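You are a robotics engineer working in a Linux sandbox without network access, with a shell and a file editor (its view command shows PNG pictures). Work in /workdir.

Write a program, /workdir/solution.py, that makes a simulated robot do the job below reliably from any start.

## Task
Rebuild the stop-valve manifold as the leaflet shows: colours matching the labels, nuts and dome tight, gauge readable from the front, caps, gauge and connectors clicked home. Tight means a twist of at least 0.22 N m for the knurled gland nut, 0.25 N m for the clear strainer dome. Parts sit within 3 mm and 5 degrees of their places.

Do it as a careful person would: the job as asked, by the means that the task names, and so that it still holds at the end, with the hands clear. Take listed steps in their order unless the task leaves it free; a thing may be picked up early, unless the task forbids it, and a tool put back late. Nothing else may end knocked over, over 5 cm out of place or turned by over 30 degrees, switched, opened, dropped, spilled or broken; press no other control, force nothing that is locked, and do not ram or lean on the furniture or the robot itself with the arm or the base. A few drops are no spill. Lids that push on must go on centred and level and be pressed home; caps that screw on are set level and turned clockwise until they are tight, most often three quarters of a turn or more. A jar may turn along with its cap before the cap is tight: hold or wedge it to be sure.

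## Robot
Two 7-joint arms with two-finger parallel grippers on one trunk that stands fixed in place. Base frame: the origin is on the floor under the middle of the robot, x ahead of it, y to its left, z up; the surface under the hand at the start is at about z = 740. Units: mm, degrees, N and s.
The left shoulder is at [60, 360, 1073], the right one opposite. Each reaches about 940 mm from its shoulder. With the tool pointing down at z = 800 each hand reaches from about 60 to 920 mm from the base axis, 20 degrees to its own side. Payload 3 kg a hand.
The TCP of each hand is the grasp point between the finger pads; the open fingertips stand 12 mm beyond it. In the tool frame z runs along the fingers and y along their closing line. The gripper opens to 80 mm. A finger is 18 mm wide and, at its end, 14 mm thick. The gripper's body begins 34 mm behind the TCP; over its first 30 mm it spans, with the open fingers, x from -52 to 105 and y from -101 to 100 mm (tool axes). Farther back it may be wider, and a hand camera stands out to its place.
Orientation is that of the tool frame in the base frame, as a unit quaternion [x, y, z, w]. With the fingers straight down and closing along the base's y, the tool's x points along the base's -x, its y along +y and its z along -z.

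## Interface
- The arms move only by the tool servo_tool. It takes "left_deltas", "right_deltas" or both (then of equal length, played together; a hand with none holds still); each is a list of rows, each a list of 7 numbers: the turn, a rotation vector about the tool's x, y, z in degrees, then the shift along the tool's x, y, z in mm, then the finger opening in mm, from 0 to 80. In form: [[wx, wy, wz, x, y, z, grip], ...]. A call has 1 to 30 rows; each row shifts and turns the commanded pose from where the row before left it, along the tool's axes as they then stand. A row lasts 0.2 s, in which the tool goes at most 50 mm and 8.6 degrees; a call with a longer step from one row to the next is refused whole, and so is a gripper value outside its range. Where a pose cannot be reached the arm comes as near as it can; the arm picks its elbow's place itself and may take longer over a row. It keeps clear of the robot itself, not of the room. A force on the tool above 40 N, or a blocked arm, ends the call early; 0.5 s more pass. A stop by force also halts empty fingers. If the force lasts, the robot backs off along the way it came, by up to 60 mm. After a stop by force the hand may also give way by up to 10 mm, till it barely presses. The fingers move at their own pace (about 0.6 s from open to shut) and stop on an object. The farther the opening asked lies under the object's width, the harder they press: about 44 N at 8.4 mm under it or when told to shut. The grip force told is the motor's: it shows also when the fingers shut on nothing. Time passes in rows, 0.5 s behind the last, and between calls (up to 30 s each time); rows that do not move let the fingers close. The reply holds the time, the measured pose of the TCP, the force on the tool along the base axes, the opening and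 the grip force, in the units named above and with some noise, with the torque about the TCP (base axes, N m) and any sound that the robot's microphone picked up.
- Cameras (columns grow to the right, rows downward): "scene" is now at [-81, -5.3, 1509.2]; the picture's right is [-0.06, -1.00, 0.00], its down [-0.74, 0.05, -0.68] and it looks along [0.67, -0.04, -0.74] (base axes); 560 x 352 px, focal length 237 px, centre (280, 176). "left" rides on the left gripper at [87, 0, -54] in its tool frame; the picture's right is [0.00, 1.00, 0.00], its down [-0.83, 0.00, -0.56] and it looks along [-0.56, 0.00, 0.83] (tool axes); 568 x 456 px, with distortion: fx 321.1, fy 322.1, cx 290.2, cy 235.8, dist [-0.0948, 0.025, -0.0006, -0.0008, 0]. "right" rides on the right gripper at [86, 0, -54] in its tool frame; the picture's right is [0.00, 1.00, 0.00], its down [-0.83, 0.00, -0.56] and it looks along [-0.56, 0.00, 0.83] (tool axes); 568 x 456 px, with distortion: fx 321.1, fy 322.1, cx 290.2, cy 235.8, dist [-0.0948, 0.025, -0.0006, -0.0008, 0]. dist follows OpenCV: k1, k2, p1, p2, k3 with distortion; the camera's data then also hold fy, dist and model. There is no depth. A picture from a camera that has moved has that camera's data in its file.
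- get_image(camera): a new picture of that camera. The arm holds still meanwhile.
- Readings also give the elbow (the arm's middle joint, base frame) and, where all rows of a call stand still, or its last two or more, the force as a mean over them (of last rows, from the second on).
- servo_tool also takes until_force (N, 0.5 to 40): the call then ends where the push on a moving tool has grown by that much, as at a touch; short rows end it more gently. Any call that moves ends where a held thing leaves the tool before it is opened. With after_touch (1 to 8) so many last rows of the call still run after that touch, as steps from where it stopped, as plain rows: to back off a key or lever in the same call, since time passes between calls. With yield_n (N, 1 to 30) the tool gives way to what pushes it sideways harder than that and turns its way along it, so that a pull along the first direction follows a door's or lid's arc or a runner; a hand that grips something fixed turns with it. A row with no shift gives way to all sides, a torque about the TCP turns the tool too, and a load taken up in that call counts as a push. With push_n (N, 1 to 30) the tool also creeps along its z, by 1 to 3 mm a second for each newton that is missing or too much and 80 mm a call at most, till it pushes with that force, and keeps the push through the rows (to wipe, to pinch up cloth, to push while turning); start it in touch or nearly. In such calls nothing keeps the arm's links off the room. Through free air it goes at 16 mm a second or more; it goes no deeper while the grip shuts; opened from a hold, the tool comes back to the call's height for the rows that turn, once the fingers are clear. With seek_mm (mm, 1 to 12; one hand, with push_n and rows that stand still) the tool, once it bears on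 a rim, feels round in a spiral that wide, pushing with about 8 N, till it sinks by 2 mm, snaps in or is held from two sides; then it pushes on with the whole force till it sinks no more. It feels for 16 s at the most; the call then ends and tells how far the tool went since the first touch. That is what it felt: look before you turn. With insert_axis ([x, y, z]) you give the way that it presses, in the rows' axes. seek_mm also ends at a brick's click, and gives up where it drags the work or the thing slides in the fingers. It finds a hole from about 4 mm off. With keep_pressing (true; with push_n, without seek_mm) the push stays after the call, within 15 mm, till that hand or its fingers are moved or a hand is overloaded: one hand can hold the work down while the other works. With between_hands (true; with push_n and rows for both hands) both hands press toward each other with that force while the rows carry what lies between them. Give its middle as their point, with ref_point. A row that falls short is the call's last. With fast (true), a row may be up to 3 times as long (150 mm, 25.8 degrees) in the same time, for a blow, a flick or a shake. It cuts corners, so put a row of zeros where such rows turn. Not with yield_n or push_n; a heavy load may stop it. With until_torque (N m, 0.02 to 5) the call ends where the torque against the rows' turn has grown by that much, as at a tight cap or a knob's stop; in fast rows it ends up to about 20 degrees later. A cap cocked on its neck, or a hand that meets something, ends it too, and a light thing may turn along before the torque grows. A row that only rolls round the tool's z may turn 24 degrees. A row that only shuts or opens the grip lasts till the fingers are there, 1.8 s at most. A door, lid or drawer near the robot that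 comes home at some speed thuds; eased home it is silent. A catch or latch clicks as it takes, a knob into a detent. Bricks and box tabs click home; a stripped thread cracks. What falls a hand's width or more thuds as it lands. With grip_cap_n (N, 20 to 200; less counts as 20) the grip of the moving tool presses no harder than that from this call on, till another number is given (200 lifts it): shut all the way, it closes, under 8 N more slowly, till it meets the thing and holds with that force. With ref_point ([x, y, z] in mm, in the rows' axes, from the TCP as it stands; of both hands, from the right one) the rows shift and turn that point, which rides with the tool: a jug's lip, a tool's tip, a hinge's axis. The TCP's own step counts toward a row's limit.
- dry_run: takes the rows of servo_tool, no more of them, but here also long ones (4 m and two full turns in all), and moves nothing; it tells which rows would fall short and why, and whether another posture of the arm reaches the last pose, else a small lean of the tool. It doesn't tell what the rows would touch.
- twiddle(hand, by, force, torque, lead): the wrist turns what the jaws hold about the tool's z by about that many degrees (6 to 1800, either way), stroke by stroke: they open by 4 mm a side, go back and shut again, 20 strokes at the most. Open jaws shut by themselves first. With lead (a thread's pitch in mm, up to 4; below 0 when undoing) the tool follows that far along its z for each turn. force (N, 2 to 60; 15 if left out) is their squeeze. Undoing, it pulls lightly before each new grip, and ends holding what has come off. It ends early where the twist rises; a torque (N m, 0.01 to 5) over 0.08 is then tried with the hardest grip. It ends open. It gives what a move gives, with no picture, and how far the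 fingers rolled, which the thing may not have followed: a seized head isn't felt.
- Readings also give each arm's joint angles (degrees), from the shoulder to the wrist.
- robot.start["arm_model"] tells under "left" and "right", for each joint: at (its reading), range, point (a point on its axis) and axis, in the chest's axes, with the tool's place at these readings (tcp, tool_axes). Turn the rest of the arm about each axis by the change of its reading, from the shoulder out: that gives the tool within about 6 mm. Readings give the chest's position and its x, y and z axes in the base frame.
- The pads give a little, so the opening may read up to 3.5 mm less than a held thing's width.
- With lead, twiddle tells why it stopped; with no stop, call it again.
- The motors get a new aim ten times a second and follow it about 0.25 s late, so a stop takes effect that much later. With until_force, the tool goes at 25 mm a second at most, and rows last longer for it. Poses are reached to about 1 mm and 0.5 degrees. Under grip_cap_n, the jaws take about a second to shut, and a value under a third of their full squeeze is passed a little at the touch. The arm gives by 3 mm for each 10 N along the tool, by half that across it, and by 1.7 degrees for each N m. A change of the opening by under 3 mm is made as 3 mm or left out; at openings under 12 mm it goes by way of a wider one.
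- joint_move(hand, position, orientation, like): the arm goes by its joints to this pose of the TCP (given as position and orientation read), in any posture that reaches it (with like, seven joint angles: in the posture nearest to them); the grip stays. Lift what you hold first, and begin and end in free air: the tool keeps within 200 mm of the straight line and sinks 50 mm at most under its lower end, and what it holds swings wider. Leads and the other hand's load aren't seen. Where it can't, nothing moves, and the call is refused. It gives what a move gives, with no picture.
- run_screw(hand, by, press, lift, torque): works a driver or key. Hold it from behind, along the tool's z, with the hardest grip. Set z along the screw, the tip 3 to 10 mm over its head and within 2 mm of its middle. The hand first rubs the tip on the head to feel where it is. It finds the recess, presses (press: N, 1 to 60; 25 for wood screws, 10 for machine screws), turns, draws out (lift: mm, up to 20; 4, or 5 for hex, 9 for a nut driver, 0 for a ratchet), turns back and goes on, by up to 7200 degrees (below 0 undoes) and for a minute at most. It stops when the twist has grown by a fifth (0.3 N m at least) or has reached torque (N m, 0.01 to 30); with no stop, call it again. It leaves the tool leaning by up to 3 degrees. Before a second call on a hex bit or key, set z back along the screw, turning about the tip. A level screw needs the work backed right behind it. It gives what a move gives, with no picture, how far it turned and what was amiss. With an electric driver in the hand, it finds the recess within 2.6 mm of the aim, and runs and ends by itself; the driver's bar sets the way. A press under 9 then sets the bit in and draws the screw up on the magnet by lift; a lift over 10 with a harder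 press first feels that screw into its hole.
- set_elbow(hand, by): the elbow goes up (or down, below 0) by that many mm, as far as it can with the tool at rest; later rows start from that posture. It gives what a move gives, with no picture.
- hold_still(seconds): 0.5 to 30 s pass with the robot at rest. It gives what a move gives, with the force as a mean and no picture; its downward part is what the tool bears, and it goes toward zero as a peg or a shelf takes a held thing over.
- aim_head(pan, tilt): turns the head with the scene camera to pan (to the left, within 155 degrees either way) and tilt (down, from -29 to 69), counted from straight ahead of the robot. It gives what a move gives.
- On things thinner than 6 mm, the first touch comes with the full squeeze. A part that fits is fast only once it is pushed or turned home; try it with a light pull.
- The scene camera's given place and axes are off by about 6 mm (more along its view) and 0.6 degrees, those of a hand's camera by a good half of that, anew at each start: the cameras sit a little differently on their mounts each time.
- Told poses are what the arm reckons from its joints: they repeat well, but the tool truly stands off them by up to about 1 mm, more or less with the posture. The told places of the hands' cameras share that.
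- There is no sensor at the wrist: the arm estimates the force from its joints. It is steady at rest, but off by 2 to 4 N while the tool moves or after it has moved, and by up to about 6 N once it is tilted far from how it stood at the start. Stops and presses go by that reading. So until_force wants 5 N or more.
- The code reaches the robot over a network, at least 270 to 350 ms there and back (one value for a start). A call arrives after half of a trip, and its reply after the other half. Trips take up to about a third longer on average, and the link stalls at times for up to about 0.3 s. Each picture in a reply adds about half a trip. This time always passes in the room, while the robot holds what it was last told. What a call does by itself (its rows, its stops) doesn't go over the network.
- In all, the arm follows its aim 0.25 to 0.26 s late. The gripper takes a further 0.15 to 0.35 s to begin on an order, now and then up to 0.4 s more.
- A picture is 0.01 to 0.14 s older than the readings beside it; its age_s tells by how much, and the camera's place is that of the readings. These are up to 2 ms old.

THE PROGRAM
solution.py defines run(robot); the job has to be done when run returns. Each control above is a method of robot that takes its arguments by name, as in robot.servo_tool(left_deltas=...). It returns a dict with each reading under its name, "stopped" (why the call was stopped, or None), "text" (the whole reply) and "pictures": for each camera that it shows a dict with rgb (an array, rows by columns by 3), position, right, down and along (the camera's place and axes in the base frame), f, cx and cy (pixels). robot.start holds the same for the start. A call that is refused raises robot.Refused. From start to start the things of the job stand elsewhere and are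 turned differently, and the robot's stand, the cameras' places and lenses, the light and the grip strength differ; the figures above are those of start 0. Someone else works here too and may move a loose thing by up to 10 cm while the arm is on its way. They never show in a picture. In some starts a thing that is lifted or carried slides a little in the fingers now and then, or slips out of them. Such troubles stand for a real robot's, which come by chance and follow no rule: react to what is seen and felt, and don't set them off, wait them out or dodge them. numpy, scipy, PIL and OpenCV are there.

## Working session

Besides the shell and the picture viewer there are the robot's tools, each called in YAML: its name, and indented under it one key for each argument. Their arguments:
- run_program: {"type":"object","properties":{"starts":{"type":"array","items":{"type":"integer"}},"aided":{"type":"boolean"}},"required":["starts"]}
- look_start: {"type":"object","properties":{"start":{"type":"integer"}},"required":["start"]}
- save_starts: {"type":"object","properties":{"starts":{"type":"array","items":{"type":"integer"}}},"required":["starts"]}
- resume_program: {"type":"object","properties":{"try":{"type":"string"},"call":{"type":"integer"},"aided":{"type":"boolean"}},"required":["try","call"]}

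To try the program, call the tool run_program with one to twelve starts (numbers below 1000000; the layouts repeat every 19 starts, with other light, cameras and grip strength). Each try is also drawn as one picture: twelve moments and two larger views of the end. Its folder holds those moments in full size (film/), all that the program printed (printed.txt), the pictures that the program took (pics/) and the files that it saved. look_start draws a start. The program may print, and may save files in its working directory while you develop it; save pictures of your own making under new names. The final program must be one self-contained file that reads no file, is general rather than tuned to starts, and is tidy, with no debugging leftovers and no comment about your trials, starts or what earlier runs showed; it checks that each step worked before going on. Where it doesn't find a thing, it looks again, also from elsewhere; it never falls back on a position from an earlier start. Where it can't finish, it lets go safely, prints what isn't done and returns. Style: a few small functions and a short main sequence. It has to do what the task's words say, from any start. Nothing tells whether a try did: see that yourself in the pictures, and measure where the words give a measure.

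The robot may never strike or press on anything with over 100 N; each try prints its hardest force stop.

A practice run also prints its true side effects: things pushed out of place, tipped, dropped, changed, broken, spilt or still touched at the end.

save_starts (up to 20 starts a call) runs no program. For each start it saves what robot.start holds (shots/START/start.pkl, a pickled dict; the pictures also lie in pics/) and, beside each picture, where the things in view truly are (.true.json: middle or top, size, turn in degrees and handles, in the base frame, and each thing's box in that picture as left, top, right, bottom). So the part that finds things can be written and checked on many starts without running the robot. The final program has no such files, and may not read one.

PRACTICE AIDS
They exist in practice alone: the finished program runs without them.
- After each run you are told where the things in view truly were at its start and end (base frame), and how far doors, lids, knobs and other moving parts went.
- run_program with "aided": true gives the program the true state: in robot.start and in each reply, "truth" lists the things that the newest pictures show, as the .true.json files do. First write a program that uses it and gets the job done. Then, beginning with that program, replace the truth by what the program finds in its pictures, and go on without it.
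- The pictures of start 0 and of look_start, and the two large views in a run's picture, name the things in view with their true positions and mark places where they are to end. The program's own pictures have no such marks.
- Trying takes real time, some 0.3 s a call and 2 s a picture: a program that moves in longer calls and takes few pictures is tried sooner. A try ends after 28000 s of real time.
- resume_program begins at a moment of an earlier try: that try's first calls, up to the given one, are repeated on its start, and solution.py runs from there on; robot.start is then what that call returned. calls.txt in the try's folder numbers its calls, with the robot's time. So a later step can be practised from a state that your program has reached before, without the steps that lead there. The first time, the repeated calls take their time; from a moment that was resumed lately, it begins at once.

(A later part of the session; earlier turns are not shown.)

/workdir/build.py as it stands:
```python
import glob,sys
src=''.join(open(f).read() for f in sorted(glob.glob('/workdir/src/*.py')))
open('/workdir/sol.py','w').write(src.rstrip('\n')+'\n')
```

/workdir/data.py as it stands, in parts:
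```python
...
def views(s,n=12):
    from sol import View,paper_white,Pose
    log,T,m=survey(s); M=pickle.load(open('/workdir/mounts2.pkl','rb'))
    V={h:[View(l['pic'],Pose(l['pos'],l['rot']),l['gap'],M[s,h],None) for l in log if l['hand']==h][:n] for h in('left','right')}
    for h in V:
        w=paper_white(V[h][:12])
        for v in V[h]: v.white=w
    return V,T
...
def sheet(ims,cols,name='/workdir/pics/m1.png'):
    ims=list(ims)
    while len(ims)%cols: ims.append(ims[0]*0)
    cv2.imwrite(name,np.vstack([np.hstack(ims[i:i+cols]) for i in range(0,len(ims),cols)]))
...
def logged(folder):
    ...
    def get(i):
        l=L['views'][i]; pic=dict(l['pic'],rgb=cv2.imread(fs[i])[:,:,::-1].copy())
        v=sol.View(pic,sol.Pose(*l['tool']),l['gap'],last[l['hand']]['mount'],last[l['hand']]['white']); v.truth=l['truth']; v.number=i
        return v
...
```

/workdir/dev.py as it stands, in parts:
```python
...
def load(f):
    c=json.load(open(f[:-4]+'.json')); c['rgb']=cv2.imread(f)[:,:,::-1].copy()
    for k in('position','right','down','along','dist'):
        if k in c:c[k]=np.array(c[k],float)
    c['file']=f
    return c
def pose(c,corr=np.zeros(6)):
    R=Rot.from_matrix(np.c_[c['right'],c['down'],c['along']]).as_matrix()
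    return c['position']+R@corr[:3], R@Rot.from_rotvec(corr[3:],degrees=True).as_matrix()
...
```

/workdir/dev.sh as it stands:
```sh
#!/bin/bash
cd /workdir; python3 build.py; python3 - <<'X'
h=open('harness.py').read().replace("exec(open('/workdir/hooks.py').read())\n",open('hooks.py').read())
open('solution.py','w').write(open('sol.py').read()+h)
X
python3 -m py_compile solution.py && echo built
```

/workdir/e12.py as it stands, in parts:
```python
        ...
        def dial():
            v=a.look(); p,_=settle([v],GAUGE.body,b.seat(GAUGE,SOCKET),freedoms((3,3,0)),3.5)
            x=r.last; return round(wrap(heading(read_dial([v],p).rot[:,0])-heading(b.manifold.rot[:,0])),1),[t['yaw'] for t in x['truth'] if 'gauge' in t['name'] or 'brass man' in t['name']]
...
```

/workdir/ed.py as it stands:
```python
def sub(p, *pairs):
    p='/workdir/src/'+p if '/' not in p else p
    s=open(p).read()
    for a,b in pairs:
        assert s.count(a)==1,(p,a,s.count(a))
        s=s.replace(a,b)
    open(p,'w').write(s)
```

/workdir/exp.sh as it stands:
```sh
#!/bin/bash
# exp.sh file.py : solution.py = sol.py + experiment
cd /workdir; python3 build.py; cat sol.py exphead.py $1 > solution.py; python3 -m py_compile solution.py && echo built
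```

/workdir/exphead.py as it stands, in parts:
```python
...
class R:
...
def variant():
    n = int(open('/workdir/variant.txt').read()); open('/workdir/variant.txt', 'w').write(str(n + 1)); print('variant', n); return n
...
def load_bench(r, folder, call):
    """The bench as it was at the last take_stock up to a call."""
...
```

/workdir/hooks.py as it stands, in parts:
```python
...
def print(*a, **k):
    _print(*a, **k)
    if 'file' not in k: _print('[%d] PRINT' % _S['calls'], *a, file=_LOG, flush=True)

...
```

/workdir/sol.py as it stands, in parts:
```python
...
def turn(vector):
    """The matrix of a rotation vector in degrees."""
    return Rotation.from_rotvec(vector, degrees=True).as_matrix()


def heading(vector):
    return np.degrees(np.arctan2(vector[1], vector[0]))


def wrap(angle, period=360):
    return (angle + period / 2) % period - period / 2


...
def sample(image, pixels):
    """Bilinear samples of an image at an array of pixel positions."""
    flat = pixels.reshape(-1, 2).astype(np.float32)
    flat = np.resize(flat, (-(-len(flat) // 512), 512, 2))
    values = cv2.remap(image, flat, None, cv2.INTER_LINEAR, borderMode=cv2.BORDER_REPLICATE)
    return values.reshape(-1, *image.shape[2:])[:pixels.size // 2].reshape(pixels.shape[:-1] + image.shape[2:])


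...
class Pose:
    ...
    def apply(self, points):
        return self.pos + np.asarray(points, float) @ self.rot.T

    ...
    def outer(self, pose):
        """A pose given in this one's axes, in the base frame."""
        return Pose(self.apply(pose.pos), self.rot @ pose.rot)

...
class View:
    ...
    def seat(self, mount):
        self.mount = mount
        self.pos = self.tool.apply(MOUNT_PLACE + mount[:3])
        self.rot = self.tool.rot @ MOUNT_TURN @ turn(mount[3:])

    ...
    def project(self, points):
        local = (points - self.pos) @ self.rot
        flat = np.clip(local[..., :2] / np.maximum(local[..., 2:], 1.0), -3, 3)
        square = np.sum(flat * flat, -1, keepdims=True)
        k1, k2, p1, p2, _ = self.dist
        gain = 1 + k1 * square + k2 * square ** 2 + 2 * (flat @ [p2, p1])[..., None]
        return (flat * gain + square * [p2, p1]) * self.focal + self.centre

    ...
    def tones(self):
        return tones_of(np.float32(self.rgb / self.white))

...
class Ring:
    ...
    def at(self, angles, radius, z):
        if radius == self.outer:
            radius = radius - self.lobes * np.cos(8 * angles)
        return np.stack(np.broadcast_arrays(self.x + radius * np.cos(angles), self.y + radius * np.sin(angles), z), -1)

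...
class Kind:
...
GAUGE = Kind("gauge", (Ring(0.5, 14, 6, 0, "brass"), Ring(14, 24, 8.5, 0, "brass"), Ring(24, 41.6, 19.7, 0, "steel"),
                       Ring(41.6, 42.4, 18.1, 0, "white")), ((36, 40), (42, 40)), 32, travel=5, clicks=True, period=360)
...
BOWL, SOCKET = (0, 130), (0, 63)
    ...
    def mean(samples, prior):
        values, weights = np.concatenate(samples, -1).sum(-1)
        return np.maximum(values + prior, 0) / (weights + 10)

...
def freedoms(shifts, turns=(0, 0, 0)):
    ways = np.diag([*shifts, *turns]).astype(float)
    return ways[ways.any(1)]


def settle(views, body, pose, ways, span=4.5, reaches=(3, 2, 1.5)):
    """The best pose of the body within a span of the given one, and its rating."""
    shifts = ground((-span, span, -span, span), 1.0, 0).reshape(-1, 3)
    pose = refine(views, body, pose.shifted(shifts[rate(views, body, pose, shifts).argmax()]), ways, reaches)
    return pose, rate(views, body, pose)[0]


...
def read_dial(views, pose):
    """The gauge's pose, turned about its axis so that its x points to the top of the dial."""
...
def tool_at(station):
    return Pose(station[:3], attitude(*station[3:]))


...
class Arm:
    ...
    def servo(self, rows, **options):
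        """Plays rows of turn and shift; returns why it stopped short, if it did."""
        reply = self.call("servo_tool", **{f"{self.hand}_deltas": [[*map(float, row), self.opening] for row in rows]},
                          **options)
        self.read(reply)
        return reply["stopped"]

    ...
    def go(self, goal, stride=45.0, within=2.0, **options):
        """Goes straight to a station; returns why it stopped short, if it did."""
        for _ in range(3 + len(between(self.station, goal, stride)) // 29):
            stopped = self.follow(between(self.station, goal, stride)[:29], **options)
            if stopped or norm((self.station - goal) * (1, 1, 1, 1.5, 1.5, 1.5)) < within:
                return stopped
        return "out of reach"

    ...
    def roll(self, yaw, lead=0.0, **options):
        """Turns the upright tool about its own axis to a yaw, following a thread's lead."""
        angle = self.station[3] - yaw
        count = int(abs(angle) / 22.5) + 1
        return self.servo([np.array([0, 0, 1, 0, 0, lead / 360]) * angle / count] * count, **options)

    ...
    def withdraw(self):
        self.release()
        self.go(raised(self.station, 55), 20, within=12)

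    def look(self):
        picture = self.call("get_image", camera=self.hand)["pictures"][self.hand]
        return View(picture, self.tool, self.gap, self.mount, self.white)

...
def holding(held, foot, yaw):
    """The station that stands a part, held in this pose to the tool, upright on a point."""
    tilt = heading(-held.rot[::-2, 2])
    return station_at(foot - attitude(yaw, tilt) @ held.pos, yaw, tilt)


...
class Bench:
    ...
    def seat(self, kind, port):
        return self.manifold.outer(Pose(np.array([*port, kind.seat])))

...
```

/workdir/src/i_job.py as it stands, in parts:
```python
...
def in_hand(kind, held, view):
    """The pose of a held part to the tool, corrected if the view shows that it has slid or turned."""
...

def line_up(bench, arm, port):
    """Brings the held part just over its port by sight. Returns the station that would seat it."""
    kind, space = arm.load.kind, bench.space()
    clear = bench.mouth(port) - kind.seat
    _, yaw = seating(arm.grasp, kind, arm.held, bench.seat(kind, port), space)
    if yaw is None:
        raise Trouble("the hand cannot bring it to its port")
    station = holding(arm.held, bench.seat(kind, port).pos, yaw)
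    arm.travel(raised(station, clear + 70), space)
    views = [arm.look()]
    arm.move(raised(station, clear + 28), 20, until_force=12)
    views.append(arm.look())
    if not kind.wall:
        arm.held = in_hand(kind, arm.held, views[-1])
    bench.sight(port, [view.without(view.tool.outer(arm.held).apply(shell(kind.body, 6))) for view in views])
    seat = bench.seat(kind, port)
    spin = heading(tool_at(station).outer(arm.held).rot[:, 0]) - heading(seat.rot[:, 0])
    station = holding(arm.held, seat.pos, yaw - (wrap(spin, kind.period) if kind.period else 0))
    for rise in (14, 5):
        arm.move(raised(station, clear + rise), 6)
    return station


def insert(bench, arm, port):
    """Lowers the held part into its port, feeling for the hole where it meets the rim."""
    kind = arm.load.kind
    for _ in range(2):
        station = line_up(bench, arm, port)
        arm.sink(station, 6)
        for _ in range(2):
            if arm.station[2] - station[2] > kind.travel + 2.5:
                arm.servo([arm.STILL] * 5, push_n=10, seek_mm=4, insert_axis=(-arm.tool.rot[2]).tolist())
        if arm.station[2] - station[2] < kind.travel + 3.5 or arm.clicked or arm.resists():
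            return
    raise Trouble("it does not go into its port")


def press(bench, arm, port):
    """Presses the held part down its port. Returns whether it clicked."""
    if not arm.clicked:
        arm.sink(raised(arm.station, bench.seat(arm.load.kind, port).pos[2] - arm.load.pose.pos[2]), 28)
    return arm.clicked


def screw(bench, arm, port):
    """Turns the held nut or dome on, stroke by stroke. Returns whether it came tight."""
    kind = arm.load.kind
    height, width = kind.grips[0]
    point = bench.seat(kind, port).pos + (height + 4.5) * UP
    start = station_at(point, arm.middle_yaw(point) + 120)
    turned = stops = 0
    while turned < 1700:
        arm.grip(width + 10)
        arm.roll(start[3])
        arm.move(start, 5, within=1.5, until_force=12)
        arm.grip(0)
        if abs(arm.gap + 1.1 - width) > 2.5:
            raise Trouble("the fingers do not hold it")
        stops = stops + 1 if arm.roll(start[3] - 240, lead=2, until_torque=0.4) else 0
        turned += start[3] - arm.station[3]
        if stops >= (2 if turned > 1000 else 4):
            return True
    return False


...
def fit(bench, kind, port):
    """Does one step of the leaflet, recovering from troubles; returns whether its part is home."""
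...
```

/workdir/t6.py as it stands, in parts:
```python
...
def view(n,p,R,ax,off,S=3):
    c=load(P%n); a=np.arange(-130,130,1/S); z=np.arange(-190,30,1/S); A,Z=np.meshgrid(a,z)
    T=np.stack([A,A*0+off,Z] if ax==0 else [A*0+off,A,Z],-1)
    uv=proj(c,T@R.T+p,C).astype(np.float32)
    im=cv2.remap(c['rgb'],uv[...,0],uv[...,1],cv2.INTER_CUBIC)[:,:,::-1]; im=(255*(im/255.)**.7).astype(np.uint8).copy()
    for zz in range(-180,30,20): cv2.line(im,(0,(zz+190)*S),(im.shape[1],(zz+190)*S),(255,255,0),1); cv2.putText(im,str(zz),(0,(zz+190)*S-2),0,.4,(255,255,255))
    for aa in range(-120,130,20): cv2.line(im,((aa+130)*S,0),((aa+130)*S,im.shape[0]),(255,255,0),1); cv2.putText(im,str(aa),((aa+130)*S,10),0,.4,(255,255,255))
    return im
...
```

```bash
cd /workdir && python3 - <<'X'
from ed import sub
sub('i_job.py',
('''def line_up(bench, arm, port):''','''def facing(bench, arm, foot, yaw):
    """The station, at about a yaw, that stands the held part on a point, turned as it belongs on the manifold."""
    period = arm.load.kind.period
    spin = heading(tool_at(holding(arm.held, foot, yaw)).outer(arm.held).rot[:, 0]) - heading(bench.manifold.rot[:, 0])
    return holding(arm.held, foot, yaw - (wrap(spin, period) if period else 0))


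def line_up(bench, arm, port):'''),
('''    seat = bench.seat(kind, port)
    spin = heading(tool_at(station).outer(arm.held).rot[:, 0]) - heading(seat.rot[:, 0])
    station = holding(arm.held, seat.pos, yaw - (wrap(spin, kind.period) if kind.period else 0))
''','''    station = facing(bench, arm, bench.seat(kind, port).pos, yaw)
'''),
('''        for _ in range(2):
            if arm.station[2] - station[2] > kind.travel + 2.5:
                arm.servo([arm.STILL] * 5, push_n=10, seek_mm=4, insert_axis=(-arm.tool.rot[2]).tolist())
''','''        for feel in ({}, {"seek_mm": 4}, {"seek_mm": 4}):
            if arm.station[2] - station[2] > kind.travel + 2.5:
                arm.servo([arm.STILL] * 8, push_n=10, insert_axis=(-arm.tool.rot[2]).tolist(), **feel)
'''),
('''    """Presses the held part down its port. Returns whether it clicked."""
    if not arm.clicked:
''','''    """Presses the held part down its port, the gauge with its dial set right. Returns whether it clicked."""
    if not arm.clicked and arm.load.kind == GAUGE:
        arm.held = in_hand(GAUGE, arm.held, arm.look())
        arm.go(facing(bench, arm, arm.tool.outer(arm.held).pos, arm.station[3]), until_force=20)
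    if not arm.clicked:
'''),
('''        stops = stops + 1 if arm.roll(start[3] - 240, lead=2, until_torque=0.4) else 0
''','''        stops = stops + 1 if arm.roll(start[3] - 240, lead=2, until_torque=0.3 if turned > 1000 else 0.4) else 0
'''))
X
cat > e13.py <<'X'
def run(robot):
    r=R(robot); n=variant()
    def truth(a):
        v=a.look(); x=r.last
        print('   TRUTH',[(t['name'][-8:],t['yaw'],list(t['centre'])) for t in x['truth'] if 'gauge' in t['name'] or 'brass man' in t['name']]); return v
    ih=in_hand
    def spy(kind,held,view):
        h=ih(kind,held,view); p=view.tool.outer(h)
        s,_=settle([view],GAUGE.body,p,freedoms((3,3,0)),2.5)
        print('   inhand %.1f  settled %.1f'%(heading(p.rot[:,0]),heading(read_dial([view],s).rot[:,0])),s.pos-p.pos,'man %.1f'%heading(b.manifold.rot[:,0]),[(t['name'][-8:],t['yaw']) for t in r.last['truth'] if 'gauge' in t['name'] or 'brass man' in t['name']])
        return h
    globals()['in_hand']=spy
    if n==0:
        b=load_bench(r,'049_start6',501)
        print(fit(b,GAUGE,SOCKET)); truth(b.arms[1])
    else:
        b=load_bench(r,'049_start6',520); a=b.arms[1]
        L=_pk.load(open('/workdir/runs/049_start6/views.pkl','rb'))
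        e=[e for e in L['events'] if e['what']=='inhand' and e['kind']=='gauge'][-1]
        a.load=[p for p in b.loose if p.kind==GAUGE][0]; a.held=Pose(*e['pose']); a.load.pose=a.tool.outer(a.held)
        print(press(b,a,SOCKET)); spy(GAUGE,a.held,a.look()); a.withdraw(); truth(a)
X
echo 0 > variant.txt; ./exp.sh e13.py
```

```text
built
```

resume_program:
  try: "049_start6"
  call: 501
  aided: true

```text
start 6: the program ran to its end; ended at 1160 s after 24 calls; force stops 0; side effects: none; picture: runs/052_start6/film.png
truly, at the start (base frame, mm): red valve cartridge middle [919.0, 285.0, 767.0], turned -143.0 degrees; black handwheel middle [658.0, -227.0, 746.0], turned 101.0 degrees; blue valve cartridge middle [444.0, 112.0, 767.0], turned -140.0 degrees; black handwheel middle [524.0, -239.0, 746.0], turned 126.0 degrees; green valve cartridge middle [848.0, -116.0, 767.0], turned 105.0 degrees; black handwheel middle [498.0, -33.0, 746.0], turned -93.0 degrees; orange sealing ring middle [795.0, -220.0, 744.0], turned -177.0 degrees; gauze strainer middle [852.0, 213.0, 768.0], turned 141.0 degrees; knurled gland nut middle [510.0, 257.0, 747.0], turned -107.0 degrees; red index cap middle [571.0, 139.0, 747.0], turned -107.0 degrees; white hose connector middle [789.0, 71.0, 771.0], turned -90.0 degrees; knurled gland nut middle [604.0, 279.0, 747.0], turned -69.0 degrees; blue index cap middle [561.0, -44.0, 747.0], turned -97.0 degrees; white hose connector middle [789.0, 21.0, 771.0], turned -90.0 degrees; knurled gland nut middle [717.0, 293.0, 747.0], turned -113.0 degrees; green index cap middle [513.0, 110.0, 747.0], turned -76.0 degrees
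truly, at the end (base frame, mm): black handwheel middle [696.0, -93.0, 826.0], turned 134.0 degrees; black handwheel middle [697.0, -27.0, 826.0], turned 134.0 degrees; black handwheel middle [697.0, 38.0, 826.0], turned -90.0 degrees; orange sealing ring middle [700.0, 169.0, 790.0], turned -130.0 degrees; gauze strainer middle [700.0, 169.0, 814.0], turned 141.0 degrees; knurled gland nut middle [698.0, 39.0, 803.0], turned -156.0 degrees; red index cap middle [698.0, 39.0, 839.0], turned -104.0 degrees; white hose connector middle [789.0, 71.0, 771.0], turned -90.0 degrees; knurled gland nut middle [697.0, -27.0, 803.0], turned -107.0 degrees; white hose connector middle [789.0, 21.0, 771.0], turned -90.0 degrees; knurled gland nut middle [696.0, -93.0, 803.0], turned -100.0 degrees; green index cap middle [696.0, -93.0, 839.0], turned -90.0 degrees; white hose connector middle [789.0, -29.0, 771.0], turned -90.0 degrees; clear strainer dome middle [699.0, 169.0, 821.0], turned -141.0 degrees; pressure gauge middle [698.0, 102.0, 793.0], turned -96.0 degrees; brass manifold middle [668.0, 39.0, 773.0], turned -91.0 degrees
variant 0
1115s/1 servo {} [ 380.3  540.1 1059.8] yaw -0 F [-0.2  0.  -0.3] Tz 0.21 gap 56.1 0.0 
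1119s/1 servo {} [789.3 -92.9 902.4] yaw 30 F [-1.9  1.   0.5] Tz 0.07 gap 16.8 0.0 
1120s/0 servo {} [789.3 -93.2 902. ] yaw 30 F [-0.8  1.   0.2] Tz 0.16 gap 50.8 0.0 
1125s/1 servo {'until_force': 9} [789.2 -94.3 834.5] yaw 30 F [2.6 0.2 0.7] Tz 0.2 gap 50.8 0.0 
1128s/1 servo {'until_force': 9} [789.  -94.2 792.9] yaw 30 F [ 0.1  1.3 -0.1] Tz 0.19 gap 50.8 0.1 
1131s/1 servo {} [788.9 -94.3 792.8] yaw 30 F [-0.3  1.7  0.1] Tz 0.1 gap 38.8 33.5 
1133s/1 servo {} [789.2 -93.6 905. ] yaw 30 F [-1.4  1.4 -3.4] Tz 0.08 gap 38.8 33.0 
1136s/1 servo {} [697.5 100.9 904.2] yaw 27 F [-1.6  1.7  0.3] Tz -0.05 gap 38.8 33.2 
1139s/1 servo {'until_force': 12} [698.  101.4 860. ] yaw 27 F [1.4 1.8 1. ] Tz 0.07 gap 38.8 33.4 
   inhand 1.2  settled -0.8 [-0.23 -0.21  0.  ] man -0.7 []
1142s/1 servo {} [697.4 101.6 844.1] yaw 25 F [ 0.4  2.4 -1.5] Tz 0.07 gap 38.8 33.3 
1143s/0 servo {} [697.7 102.4 835.8] yaw 25 F [ 0.4  1.5 -1.3] Tz 0.12 gap 38.8 33.0 
1148s/2 servo {'until_force': 6} [698.  102.6 819.3] yaw 25 F [0.1 0.1 0.2] Tz 0.0 gap 38.8 32.6 stopped in row 17 (right hand): TOUCH; the commanded pose now lies on the row's line, as far along as the tool got
   inhand -0.6  settled -1.6 [-0.03 -0.29  0.  ] man -0.5 [('re gauge', -95.0)]
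1150s/1 servo {'until_force': 20} [697.9 102.3 819.2] yaw 25 F [-1.3  0.6  0.2] Tz 0.09 gap 38.8 32.7 
1154s/4 servo {'until_force': 28} [698.8 102.6 815. ] yaw 26 F [-5.3 -2.6 25.1] Tz 0.21 gap 38.6 32.8 heard: snap
1156s/2 servo {} [699.6 101.  814.9] yaw 26 F [-2.2 -2.4  1.7] Tz 0.21 gap 47.8 0.1 
1158s/1 servo {} [696.8 101.9 851.8] yaw 25 F [-0.6  1.4  0.9] Tz -0.07 gap 48.6 0.0 
1159s/0 servo {} [700.  100.9 869.7] yaw 26 F [ 1.3  1.7 -1. ] Tz 0.08 gap 48.6 0.0 
True
   TRUTH []
```

resume_program:
  try: "049_start6"
  call: 520
  aided: true

```text
start 6: the program ran to its end; ended at 1181 s after 7 calls; force stops 0; side effects: none; picture: runs/053_start6/film.png
truly, at the start (base frame, mm): red valve cartridge middle [919.0, 285.0, 767.0], turned -143.0 degrees; black handwheel middle [658.0, -227.0, 746.0], turned 101.0 degrees; blue valve cartridge middle [444.0, 112.0, 767.0], turned -140.0 degrees; black handwheel middle [524.0, -239.0, 746.0], turned 126.0 degrees; green valve cartridge middle [848.0, -116.0, 767.0], turned 105.0 degrees; black handwheel middle [498.0, -33.0, 746.0], turned -93.0 degrees; orange sealing ring middle [795.0, -220.0, 744.0], turned -177.0 degrees; gauze strainer middle [852.0, 213.0, 768.0], turned 141.0 degrees; knurled gland nut middle [510.0, 257.0, 747.0], turned -107.0 degrees; red index cap middle [571.0, 139.0, 747.0], turned -107.0 degrees; white hose connector middle [789.0, 71.0, 771.0], turned -90.0 degrees; knurled gland nut middle [604.0, 279.0, 747.0], turned -69.0 degrees; blue index cap middle [561.0, -44.0, 747.0], turned -97.0 degrees; white hose connector middle [789.0, 21.0, 771.0], turned -90.0 degrees; knurled gland nut middle [717.0, 293.0, 747.0], turned -113.0 degrees; green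 index cap middle [513.0, 110.0, 747.0], turned -76.0 degrees
truly, at the end (base frame, mm): black handwheel middle [696.0, -93.0, 826.0], turned 134.0 degrees; black handwheel middle [697.0, -27.0, 826.0], turned 134.0 degrees; black handwheel middle [698.0, 39.0, 826.0], turned -91.0 degrees; orange sealing ring middle [699.0, 169.0, 790.0], turned -130.0 degrees; gauze strainer middle [700.0, 169.0, 814.0], turned 141.0 degrees; knurled gland nut middle [698.0, 39.0, 803.0], turned -156.0 degrees; red index cap middle [698.0, 39.0, 839.0], turned -104.0 degrees; white hose connector middle [789.0, 71.0, 771.0], turned -90.0 degrees; knurled gland nut middle [697.0, -27.0, 803.0], turned -107.0 degrees; white hose connector middle [789.0, 21.0, 771.0], turned -90.0 degrees; knurled gland nut middle [696.0, -93.0, 803.0], turned -100.0 degrees; white hose connector middle [789.0, -29.0, 771.0], turned -90.0 degrees; clear strainer dome middle [699.0, 169.0, 821.0], turned -141.0 degrees; pressure gauge middle [698.0, 102.0, 793.0], turned -93.0 degrees; brass manifold middle [668.0, 39.0, 773.0], turned -91.0 degrees; drilled block middle [789.0, 61.0, 750.0], turned -90.0 degrees
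variant 1
   inhand -3.1  settled -3.1 [-0.04 -0.    0.  ] man -0.7 [('re gauge', -95.0), ('manifold', -91.0)]
1172s/2 servo {'until_force': 20} [697.2 101.5 817.6] yaw 30 F [7.6 5.7 7.4] Tz -0.06 gap 38.4 32.6 
1176s/5 servo {'until_force': 28} [697.7 102.  815.6] yaw 30 F [-2.7 -2.2  1.6] Tz -0.1 gap 38.4 33.0 heard: snap | stopped in row 17 (right hand): TOUCH; the commanded pose now lies on the row's line, as far along as the tool got
True
   inhand -0.8  settled -0.8 [ 0.01 -0.03  0.  ] man -0.7 [('re gauge', -93.0), ('manifold', -91.0)]
1179s/2 servo {} [697.7 102.  815.6] yaw 30 F [2.  0.  0.2] Tz -0.12 gap 48.5 0.0 
1181s/1 servo {} [698.6 102.5 869.7] yaw 30 F [ 1.7  1.7 -0.8] Tz 0.1 gap 48.5 0.1 
   TRUTH [('re gauge', -93.0, [698.0, 102.0, 793.0]), ('manifold', -91.0, [668.0, 39.0, 773.0])]
```

```bash
cd /workdir && cat data.py | cut -c1-200; ls runs/052_start6/pics runs/053_start6/pics | tail -30; python3 - <<'X'
from PIL import Image
import glob
fs=sorted(glob.glob('runs/052_start6/pics/*right.png'))[-3:-1]+sorted(glob.glob('runs/053_start6/pics/*right.png'))[-3:-2]
print(fs)
im=Image.new('RGB',(1500,500))
for i,f in enumerate(fs): im.paste(Image.open(f).crop((190,230,390,430)).resize((500,500),Image.LANCZOS),(500*i,0))
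im.save('pics/m1.png')
X
```

```text
import glob,pickle,json,re,numpy as np,cv2
def folder(s): return [d for d in glob.glob('/workdir/runs/01[012]_start*') if d.endswith('start%d'%s)][0]
def survey(s):
    d=folder(s); S=pickle.load(open(d+'/survey.pkl','rb'))
    fs=[f for f in sorted(glob.glob(d+'/pics/*.png')) if not f.split('/')[-1].startswith('000') and 'scene' not in f]
    assert len(fs)==len(S['log'])
    T={}
    for f,l in zip(fs,S['log']):
        l['pic']['rgb']=cv2.imread(f)[:,:,::-1].copy(); l['file']=f
        for t in l['truth']: T[(t['name'],tuple(t['centre']))]=t
    for t in S['scene_truth']: T[(t['name'],tuple(t['centre']))]=t
    return S['log'],list(T.values()),S['model']
def views(s,n=12):
    from sol import View,paper_white,Pose
    log,T,m=survey(s); M=pickle.load(open('/workdir/mounts2.pkl','rb'))
    V={h:[View(l['pic'],Pose(l['pos'],l['rot']),l['gap'],M[s,h],None) for l in log if l['hand']==h][:n] for h in('left','right')}
    for h in V:
        w=paper_white(V[h][:12])
        for v in V[h]: v.white=w
    return V,T
def draw(v,body,pose,size=200,half=None,tag=''):
    import sol
    pts,px,n=sol.edge_pixels(v,body,pose); c=(px.min(0)+px.max(0))/2; r=half or int(np.ptp(px,axis=0).max()/2*1.25+4)
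    k=size/(2*r); A=np.array([[-k,0,size/2+k*c[0]],[0,-k,size/2+k*c[1]]])
    im=cv2.warpAffine((255*(v.rgb[:,:,::-1]/255)**.75).astype(np.uint8),A,(size,size),flags=cv2.INTER_CUBIC)
    ok=sol.sample(v.mask,px)>.99
    for p,o in zip(px@A[:,:2].T+A[:,2],ok): cv2.circle(im,(int(p[0]*8),int(p[1]*8)),6,(0,255,0) if o else (255,0,255),-1,cv2.LINE_AA,3)
    cv2.putText(im,tag,(2,11),0,.38,(0,255,255))
    return im
def sheet(ims,cols,name='/workdir/pics/m1.png'):
    ims=list(ims)
    while len(ims)%cols: ims.append(ims[0]*0)
    cv2.imwrite(name,np.vstack([np.hstack(ims[i:i+cols]) for i in range(0,len(ims),cols)]))
def body_of(n):
    import sol
    c=n.split()[0]
    return sol.cartridge_body(c) if 'cartridge' in n else sol.cap_body(c) if 'cap' in n else sol.NUT if 'nut' in n else sol.WHEEL if 'wheel' in n else sol.SEAL if 'ring' in n else sol.CONNECTOR if 'co
def run13():
    from sol import View,Pose
    L=pickle.load(open('/workdir/runs/013_start11/log.pkl','rb')); M=pickle.load(open('/workdir/mounts2.pkl','rb'))
    fs=[f for f in sorted(glob.glob('/workdir/runs/013_start11/pics/*.png')) if not f.split('/')[-1].startswith('000')]
    V,T=views(11); out=[]
    for l,f in zip(L,fs):
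        l['pic']['rgb']=cv2.imread(f)[:,:,::-1].copy()
        out.append(View(l['pic'],Pose(l['pos'],l['rot']),l['gap'],M[11,l['hand']],V[l['hand']][0].white))
    return out,L
def logged(folder):
    import sol
    L=pickle.load(open('/workdir/runs/'+folder+'/views.pkl','rb'))
    fs=[f for f in sorted(glob.glob('/workdir/runs/'+folder+'/pics/*.png'),key=lambda f:int(f.split('/')[-1].split('_')[0])) if not f.split('/')[-1].startswith('000')]
    assert len(fs)==len(L['views']),(len(fs),len(L['views']))
    last={l['hand']:l for l in L['views']}
    def get(i):
        l=L['views'][i]; pic=dict(l['pic'],rgb=cv2.imread(fs[i])[:,:,::-1].copy())
        v=sol.View(pic,sol.Pose(*l['tool']),l['gap'],last[l['hand']]['mount'],last[l['hand']]['white']); v.truth=l['truth']; v.number=i
        return v
    return L,get
def kind_named(name):
    import sol
    return {k.name:k for k,_ in sol.leaflet(('red','blue','green'))}[name]
def true_pose(truths,kind,near):
    import sol
    c=[t for t in truths if kind.name.split()[-1] in t['name'] and not('dome' in t['name'] and kind.name=='strainer') and 'thumb' not in t['name']]
    if not c: return None
    t=min(c,key=lambda t:np.linalg.norm(t['centre'][:2]-near[:2]))
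    if np.linalg.norm(t['centre'][:2]-near[:2])>8: return None
    return sol.Pose(np.array([*t['centre'][:2],t['foot_top_z'][0]],float)),t
runs/052_start6/pics:
564_right.json
564_right.png
566_right.json
566_right.png
568_right.json
568_right.png
572_right.json
572_right.png
574_right.json
574_right.png
578_right.json
578_right.png
585_right.json
585_right.png

runs/053_start6/pics:
583_right.json
583_right.png
586_right.json
586_right.png
589_right.json
589_right.png
['runs/052_start6/pics/574_right.png', 'runs/052_start6/pics/578_right.png', 'runs/053_start6/pics/583_right.png']
```

View /workdir/pics/m1.png

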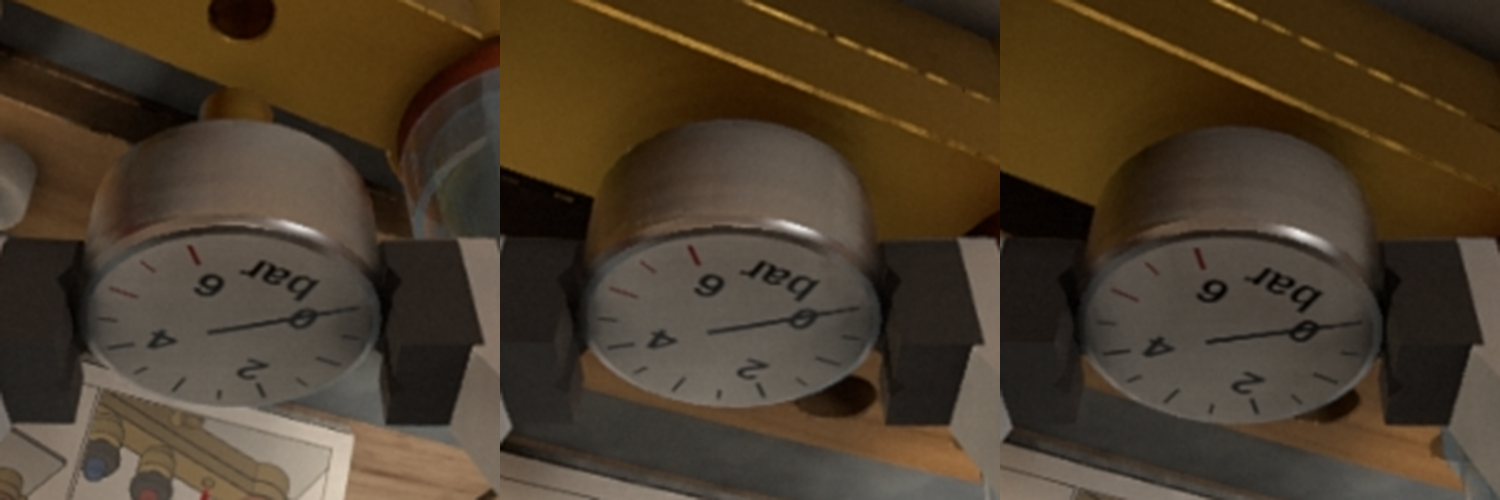

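```bash
cd /workdir && cat > t54.py <<'X'
from data import *; from sol import *
import sys,glob,os
cases=[]
for f in sorted(glob.glob('runs/04[3-9]_start*'))+sorted(glob.glob('runs/03[5-9]_start*'))+sorted(glob.glob('runs/04[0-2]_start*')):
    f=f[5:]
    try: L,get=logged(f)
    except Exception as e: continue
    T0=[t for v in L['views'][:30] for t in v['truth'] if 'gauge' in t['name']]
    for e in L['events']:
        if e.get('kind')!='gauge' or e['what'] not in('observe','inhand'): continue
        try: vs=[get(i) for i in e['views']]
        except Exception as x: continue
        p=Pose(*e['pose'])
        if e['what']=='inhand': p=vs[0].tool.outer(p)
        t=[t['yaw']+90 for t in vs[-1].truth if 'gauge' in t['name']]
        if not t and e['what']=='observe' and T0 and norm(T0[0]['centre'][:2]-p.pos[:2])<3: t=[T0[0]['yaw']+90]
        if p.lean<15: cases.append((f,e['what'],vs,p,t[0] if t else None))
pickle.dump([(f,w,[(v.picture,v.tool,getattr(v,'gap',0),v.number) for v in vs],p,t) for f,w,vs,p,t in cases][:0],open('/tmp/x.pkl','wb'))
def ticks(views,pose,r0,r1,use):
    angles=np.radians(np.arange(0,360,.5))
    spots=pose.apply([GAUGE.body[-1].at(angles,radius,GAUGE.height) for radius in np.arange(r0,r1+.1,0.5)])
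    darkness=0
    for view in views:
        pixels=view.project(spots); grey=sample(view.tones[...,0],pixels)
        dark=np.clip(1-grey/ndimage.maximum_filter1d(grey,41,mode='wrap'),0,.3)*sample(view.mask,pixels)
        darkness=darkness+dark.mean(0)
    d=ndimage.gaussian_filter1d(darkness,4,mode='wrap')
    offs=np.arange(-16,17); s=[d[(270-45*np.array(use)+o)%720].sum() for o in offs]
    return offs[np.argmax(s)]/2
ims=[]
for f,w,vs,p,t in cases:
    q=read_dial(vs,p); h=heading(q.rot[:,0])
    P=(0,1,2,3,4,8,9,10,11,12)
    print(f[:12].ljust(12),w[:3],len(vs),'true',t,'needle %.1f'%(wrap(h-(t or 0)) if t is not None else h),'ticks',*['%+.1f'%(ticks(vs,q,a,b,u)+(wrap(h-t) if t is not None else 0)) for a,b,u in((14.5,16.5,P),(14,17,P),(14.5,16.5,range(13)))])
    if w=='inhand':
        g=np.stack(np.meshgrid(np.arange(20,-20,-.2),np.arange(20,-20,-.2)),-1)[...,::-1]
        pts=q.apply(np.concatenate([g,np.full((200,200,1),GAUGE.height)],-1))
        im=(255*(sample(vs[0].rgb.astype(np.float32),vs[0].project(pts))/255)**.6).astype(np.uint8)[...,::-1].copy()
        for k in range(13):
            a=np.radians(135-22.5*k)
            for r in (14.5,16.5): cv2.circle(im,(int(100-5*r*np.sin(a)),int(100-5*r*np.cos(a))),1,(0,255,0),-1)
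        ims.append(im)
sheet(ims[:12],6)
X
python3 t54.py
```

```text
049_start1   obs 1 true 0.0 needle 0.0 ticks +0.5 +0.5 +0.5
049_start1   obs 2 true 0.0 needle 0.0 ticks +0.5 +0.5 +0.5
049_start1   obs 3 true 0.0 needle 0.0 ticks +0.5 +0.5 +0.5
049_start1   obs 1 true None needle -164.0 ticks -0.5 -0.5 -0.5
049_start1   obs 2 true None needle -164.0 ticks -0.5 -0.5 -0.5
049_start1   obs 3 true None needle -164.0 ticks -0.5 -0.5 -0.5
049_start1   inh 1 true None needle -1.4 ticks +0.5 +0.5 +0.5
049_start17  obs 1 true -2.0 needle -1.0 ticks -0.5 -0.5 +0.0
049_start17  obs 2 true -2.0 needle -1.0 ticks +0.0 +0.0 +0.0
049_start17  obs 3 true -2.0 needle 0.0 ticks +0.0 +0.0 +0.0
049_start17  inh 1 true None needle -0.0 ticks -0.5 -0.5 +0.0
049_start2   obs 1 true 0.0 needle 2.0 ticks +0.5 +0.5 +0.0
049_start2   obs 2 true 0.0 needle 1.0 ticks +0.5 +0.5 +0.5
049_start2   obs 3 true 0.0 needle 1.0 ticks +0.5 +0.5 +0.5
049_start2   inh 1 true None needle -1.3 ticks +0.5 +0.5 +0.5
049_start4   obs 1 true 1.0 needle 0.0 ticks +0.0 +0.0 +0.0
049_start4   obs 2 true 1.0 needle 0.0 ticks +0.0 +0.0 -0.5
049_start4   obs 3 true 1.0 needle 0.0 ticks +0.0 +0.0 +0.0
049_start4   inh 1 true None needle -0.3 ticks +0.0 +0.0 +0.5
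049_start5   obs 1 true 0.0 needle 1.0 ticks +0.5 +0.5 +0.5
049_start5   obs 2 true 0.0 needle 1.0 ticks +0.5 +0.5 +0.5
049_start5   obs 3 true 0.0 needle 1.0 ticks +0.5 +0.5 +0.5
049_start5   inh 1 true None needle -0.3 ticks -0.5 -0.5 -1.0
049_start6   obs 1 true None needle 1.0 ticks -0.5 -0.5 -0.5
049_start6   obs 2 true None needle 2.0 ticks -1.5 -1.5 -1.5
049_start6   obs 3 true None needle 2.0 ticks -1.5 -1.5 -1.5
049_start6   inh 1 true None needle -0.8 ticks -1.5 -1.5 -1.5
```

View /workdir/pics/m1.png

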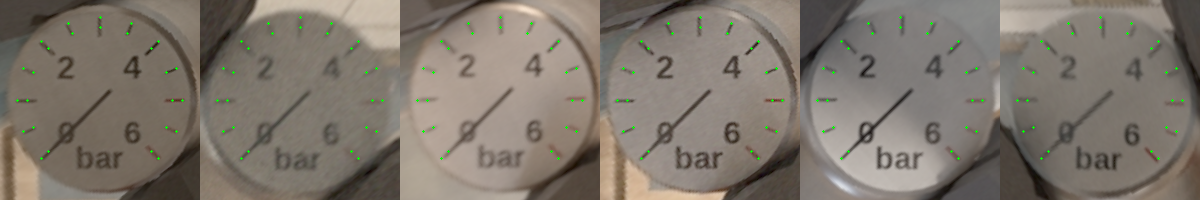

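```bash
cd /workdir && f=$(grep -l "def read_dial" src/*.py) && python3 - <<X
from ed import sub
sub('$(basename $f)',
('''    """The gauge's pose, turned about its axis so that its x points to the top of the dial."""
    angles = np.radians(np.arange(360))
    spots = pose.apply([GAUGE.body[-1].at(angles, radius, GAUGE.height) for radius in np.arange(3, 14.1, 0.5)])
''','''    """The gauge's pose, turned so that its x points to the top of the dial: by the needle, then by opposite ticks."""
    angles, radii = np.radians(np.arange(0, 360, 0.5)), np.arange(3, 17, 0.5)
    spots = pose.apply([GAUGE.body[-1].at(angles, radius, GAUGE.height) for radius in radii])
'''),
('maximum_filter1d(grey, 41, mode','maximum_filter1d(grey, 81, mode'),
('''        darkness = darkness + np.sqrt(dark).mean(0)
    needle = np.argmax(ndimage.gaussian_filter1d(darkness, 2, mode="wrap"))
    return Pose(pose.pos, pose.rot @ turn([0, 0, needle - 135]))
''','''        darkness = darkness + ndimage.gaussian_filter1d(np.sqrt(dark), 4, mode="wrap")
    zeros = darkness[radii <= 14].mean(0).argmax() + np.arange(-16, 17)
    ticks = (zeros[:, None] - 45 * np.r_[0:5, 8:13]) % len(angles)
    zero = zeros[darkness[radii > 14].mean(0)[ticks].sum(1).argmax()]
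    return Pose(pose.pos, pose.rot @ turn([0, 0, zero / 2 - 135]))
'''))
X
python3 build.py; python3 t54.py | cut -c1-70 | awk 'NR%3==0'; echo 0 > variant.txt; sed -i 's/r=R(robot); n=variant()/r=R(robot); r.quiet=True; n=variant()/' e13.py; ./exp.sh e13.py
```

```text
049_start1   obs 3 true 0.0 needle 0.5 ticks +0.5 +0.5 +0.5
049_start1   obs 3 true None needle -164.5 ticks +0.0 +0.0 +0.0
049_start17  obs 2 true -2.0 needle 0.0 ticks +0.0 +0.0 +0.0
049_start2   obs 1 true 0.0 needle 0.5 ticks +0.5 +0.5 +0.0
049_start2   inh 1 true None needle -0.8 ticks +0.0 +0.0 +0.0
049_start4   obs 3 true 1.0 needle 0.0 ticks +0.0 +0.0 +0.0
049_start5   obs 2 true 0.0 needle 0.5 ticks +0.5 +0.5 +0.5
049_start6   obs 1 true None needle 0.5 ticks +0.0 +0.0 +0.0
049_start6   inh 1 true None needle -2.3 ticks +0.0 +0.0 +0.0
built
```

resume_program:
  try: "049_start6"
  call: 501
  aided: true

```text
start 6: the program ran to its end; ended at 1161 s after 25 calls; force stops 0; side effects: none; picture: runs/054_start6/film.png
truly, at the start (base frame, mm): red valve cartridge middle [919.0, 285.0, 767.0], turned -143.0 degrees; black handwheel middle [658.0, -227.0, 746.0], turned 101.0 degrees; blue valve cartridge middle [444.0, 112.0, 767.0], turned -140.0 degrees; black handwheel middle [524.0, -239.0, 746.0], turned 126.0 degrees; green valve cartridge middle [848.0, -116.0, 767.0], turned 105.0 degrees; black handwheel middle [498.0, -33.0, 746.0], turned -93.0 degrees; orange sealing ring middle [795.0, -220.0, 744.0], turned -177.0 degrees; gauze strainer middle [852.0, 213.0, 768.0], turned 141.0 degrees; knurled gland nut middle [510.0, 257.0, 747.0], turned -107.0 degrees; red index cap middle [571.0, 139.0, 747.0], turned -107.0 degrees; white hose connector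 middle [789.0, 71.0, 771.0], turned -90.0 degrees; knurled gland nut middle [604.0, 279.0, 747.0], turned -69.0 degrees; blue index cap middle [561.0, -44.0, 747.0], turned -97.0 degrees; white hose connector middle [789.0, 21.0, 771.0], turned -90.0 degrees; knurled gland nut middle [717.0, 293.0, 747.0], turned -113.0 degrees; green index cap middle [513.0, 110.0, 747.0], turned -76.0 degrees
truly, at the end (base frame, mm): black handwheel middle [696.0, -93.0, 826.0], turned 134.0 degrees; black handwheel middle [697.0, -27.0, 826.0], turned 134.0 degrees; black handwheel middle [698.0, 39.0, 826.0], turned -91.0 degrees; orange sealing ring middle [700.0, 169.0, 790.0], turned -130.0 degrees; gauze strainer middle [700.0, 169.0, 814.0], turned 141.0 degrees; knurled gland nut middle [698.0, 39.0, 803.0], turned -156.0 degrees; red index cap middle [698.0, 39.0, 839.0], turned -104.0 degrees; white hose connector middle [789.0, 71.0, 771.0], turned -90.0 degrees; knurled gland nut middle [697.0, -27.0, 803.0], turned -107.0 degrees; white hose connector middle [789.0, 21.0, 771.0], turned -90.0 degrees; knurled gland nut middle [696.0, -93.0, 803.0], turned -100.0 degrees; white hose connector middle [789.0, -29.0, 771.0], turned -90.0 degrees; clear strainer dome middle [699.0, 169.0, 821.0], turned -141.0 degrees; pressure gauge middle [698.0, 102.0, 793.0], turned -91.0 degrees; brass manifold middle [668.0, 39.0, 773.0], turned -91.0 degrees; drilled block middle [789.0, 61.0, 750.0], turned -90.0 degrees
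variant 0
   inhand -0.6  settled -0.6 [0.17 0.01 0.  ] man -0.7 [('re gauge', -91.0), ('manifold', -91.0)]
   inhand -0.6  settled -0.6 [0.09 0.09 0.  ] man -0.4 [('re gauge', -91.0), ('manifold', -91.0)]
True
   TRUTH [('re gauge', -91.0, [698.0, 102.0, 793.0]), ('manifold', -91.0, [668.0, 39.0, 773.0])]
```

```bash
cd /workdir && cat > e14.py <<'X'
def run(robot):
    r=R(robot); b=load_bench(r,'049_start6',519); a=b.arms[1]
    a.servo([a.STILL]*8,push_n=10,insert_axis=(-a.tool.rot[2]).tolist()); print(r.last['text'][-300:])
X
./exp.sh e14.py
```

```text
built
```

resume_program:
  try: "049_start6"
  call: 519
  aided: true

```text
start 6: the program ran to its end; ended at 1155 s after 1 calls; force stops 0; side effects: manifold gauge is still touched; picture: runs/055_start6/film.png
truly, at the start (base frame, mm): red valve cartridge middle [919.0, 285.0, 767.0], turned -143.0 degrees; black handwheel middle [658.0, -227.0, 746.0], turned 101.0 degrees; blue valve cartridge middle [444.0, 112.0, 767.0], turned -140.0 degrees; black handwheel middle [524.0, -239.0, 746.0], turned 126.0 degrees; green valve cartridge middle [848.0, -116.0, 767.0], turned 105.0 degrees; black handwheel middle [498.0, -33.0, 746.0], turned -93.0 degrees; orange sealing ring middle [795.0, -220.0, 744.0], turned -177.0 degrees; gauze strainer middle [852.0, 213.0, 768.0], turned 141.0 degrees; knurled gland nut middle [510.0, 257.0, 747.0], turned -107.0 degrees; red index cap middle [571.0, 139.0, 747.0], turned -107.0 degrees; white hose connector middle [789.0, 71.0, 771.0], turned -90.0 degrees; knurled gland nut middle [604.0, 279.0, 747.0], turned -69.0 degrees; blue index cap middle [561.0, -44.0, 747.0], turned -97.0 degrees; white hose connector middle [789.0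, 21.0, 771.0], turned -90.0 degrees; knurled gland nut middle [717.0, 293.0, 747.0], turned -113.0 degrees; green index cap middle [513.0, 110.0, 747.0], turned -76.0 degrees
truly, at the end (base frame, mm): black handwheel middle [696.0, -93.0, 826.0], turned 134.0 degrees; black handwheel middle [697.0, -27.0, 826.0], turned 134.0 degrees; black handwheel middle [698.0, 39.0, 826.0], turned -91.0 degrees; orange sealing ring middle [700.0, 169.0, 790.0], turned -130.0 degrees; gauze strainer middle [700.0, 169.0, 814.0], turned 141.0 degrees; knurled gland nut middle [698.0, 39.0, 803.0], turned -156.0 degrees; red index cap middle [698.0, 39.0, 839.0], turned -104.0 degrees; white hose connector middle [789.0, 71.0, 771.0], turned -90.0 degrees; knurled gland nut middle [697.0, -27.0, 803.0], turned -107.0 degrees; white hose connector middle [789.0, 21.0, 771.0], turned -90.0 degrees; knurled gland nut middle [696.0, -93.0, 803.0], turned -100.0 degrees; clear strainer dome middle [699.0, 169.0, 821.0], turned -141.0 degrees; pressure gauge middle [699.0, 102.0, 794.0], turned -92.0 degrees; brass manifold middle [668.0, 39.0, 773.0], turned -91.0 degrees; drilled block middle [789.0, 61.0, 750.0], turned -90.0 degrees; manifold leaflet middle [987.0, 38.0, 873.0], turned -90.0 degrees
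1155s/2 servo {'push_n': 10} [698.5 102.7 818.5] yaw 28 F [-5.8 -2.7  9.1] Tz 0.13 gap 38.6 33.2 
nt angles: [30.6, 66.0, 10.1, 51.8, -10.2, 62.8, 11.8]
right_elbow: [329.1, -184.0, 1128.1]
right joints allow a turn about the tool's z of: [120.0, -230.0]
chest position: [-0.3, -0.0, 1073.1]
chest axes: [[1.0, 0.0, 0.0003], [0.0, 1.0, 0.0001], [-0.0003, -0.0001, 1.0]]
head pan, tilt: [-3.0, 47.2]
```

```bash
cd /workdir && ./dev.sh; free -m | head -2; df -h /workdir | tail -1
```

```text
built
               total        used        free      shared  buff/cache   available
Mem:            3984         367        3497          13         349        3617
/dev/vda        252G  3.6G   78G   5% /
```

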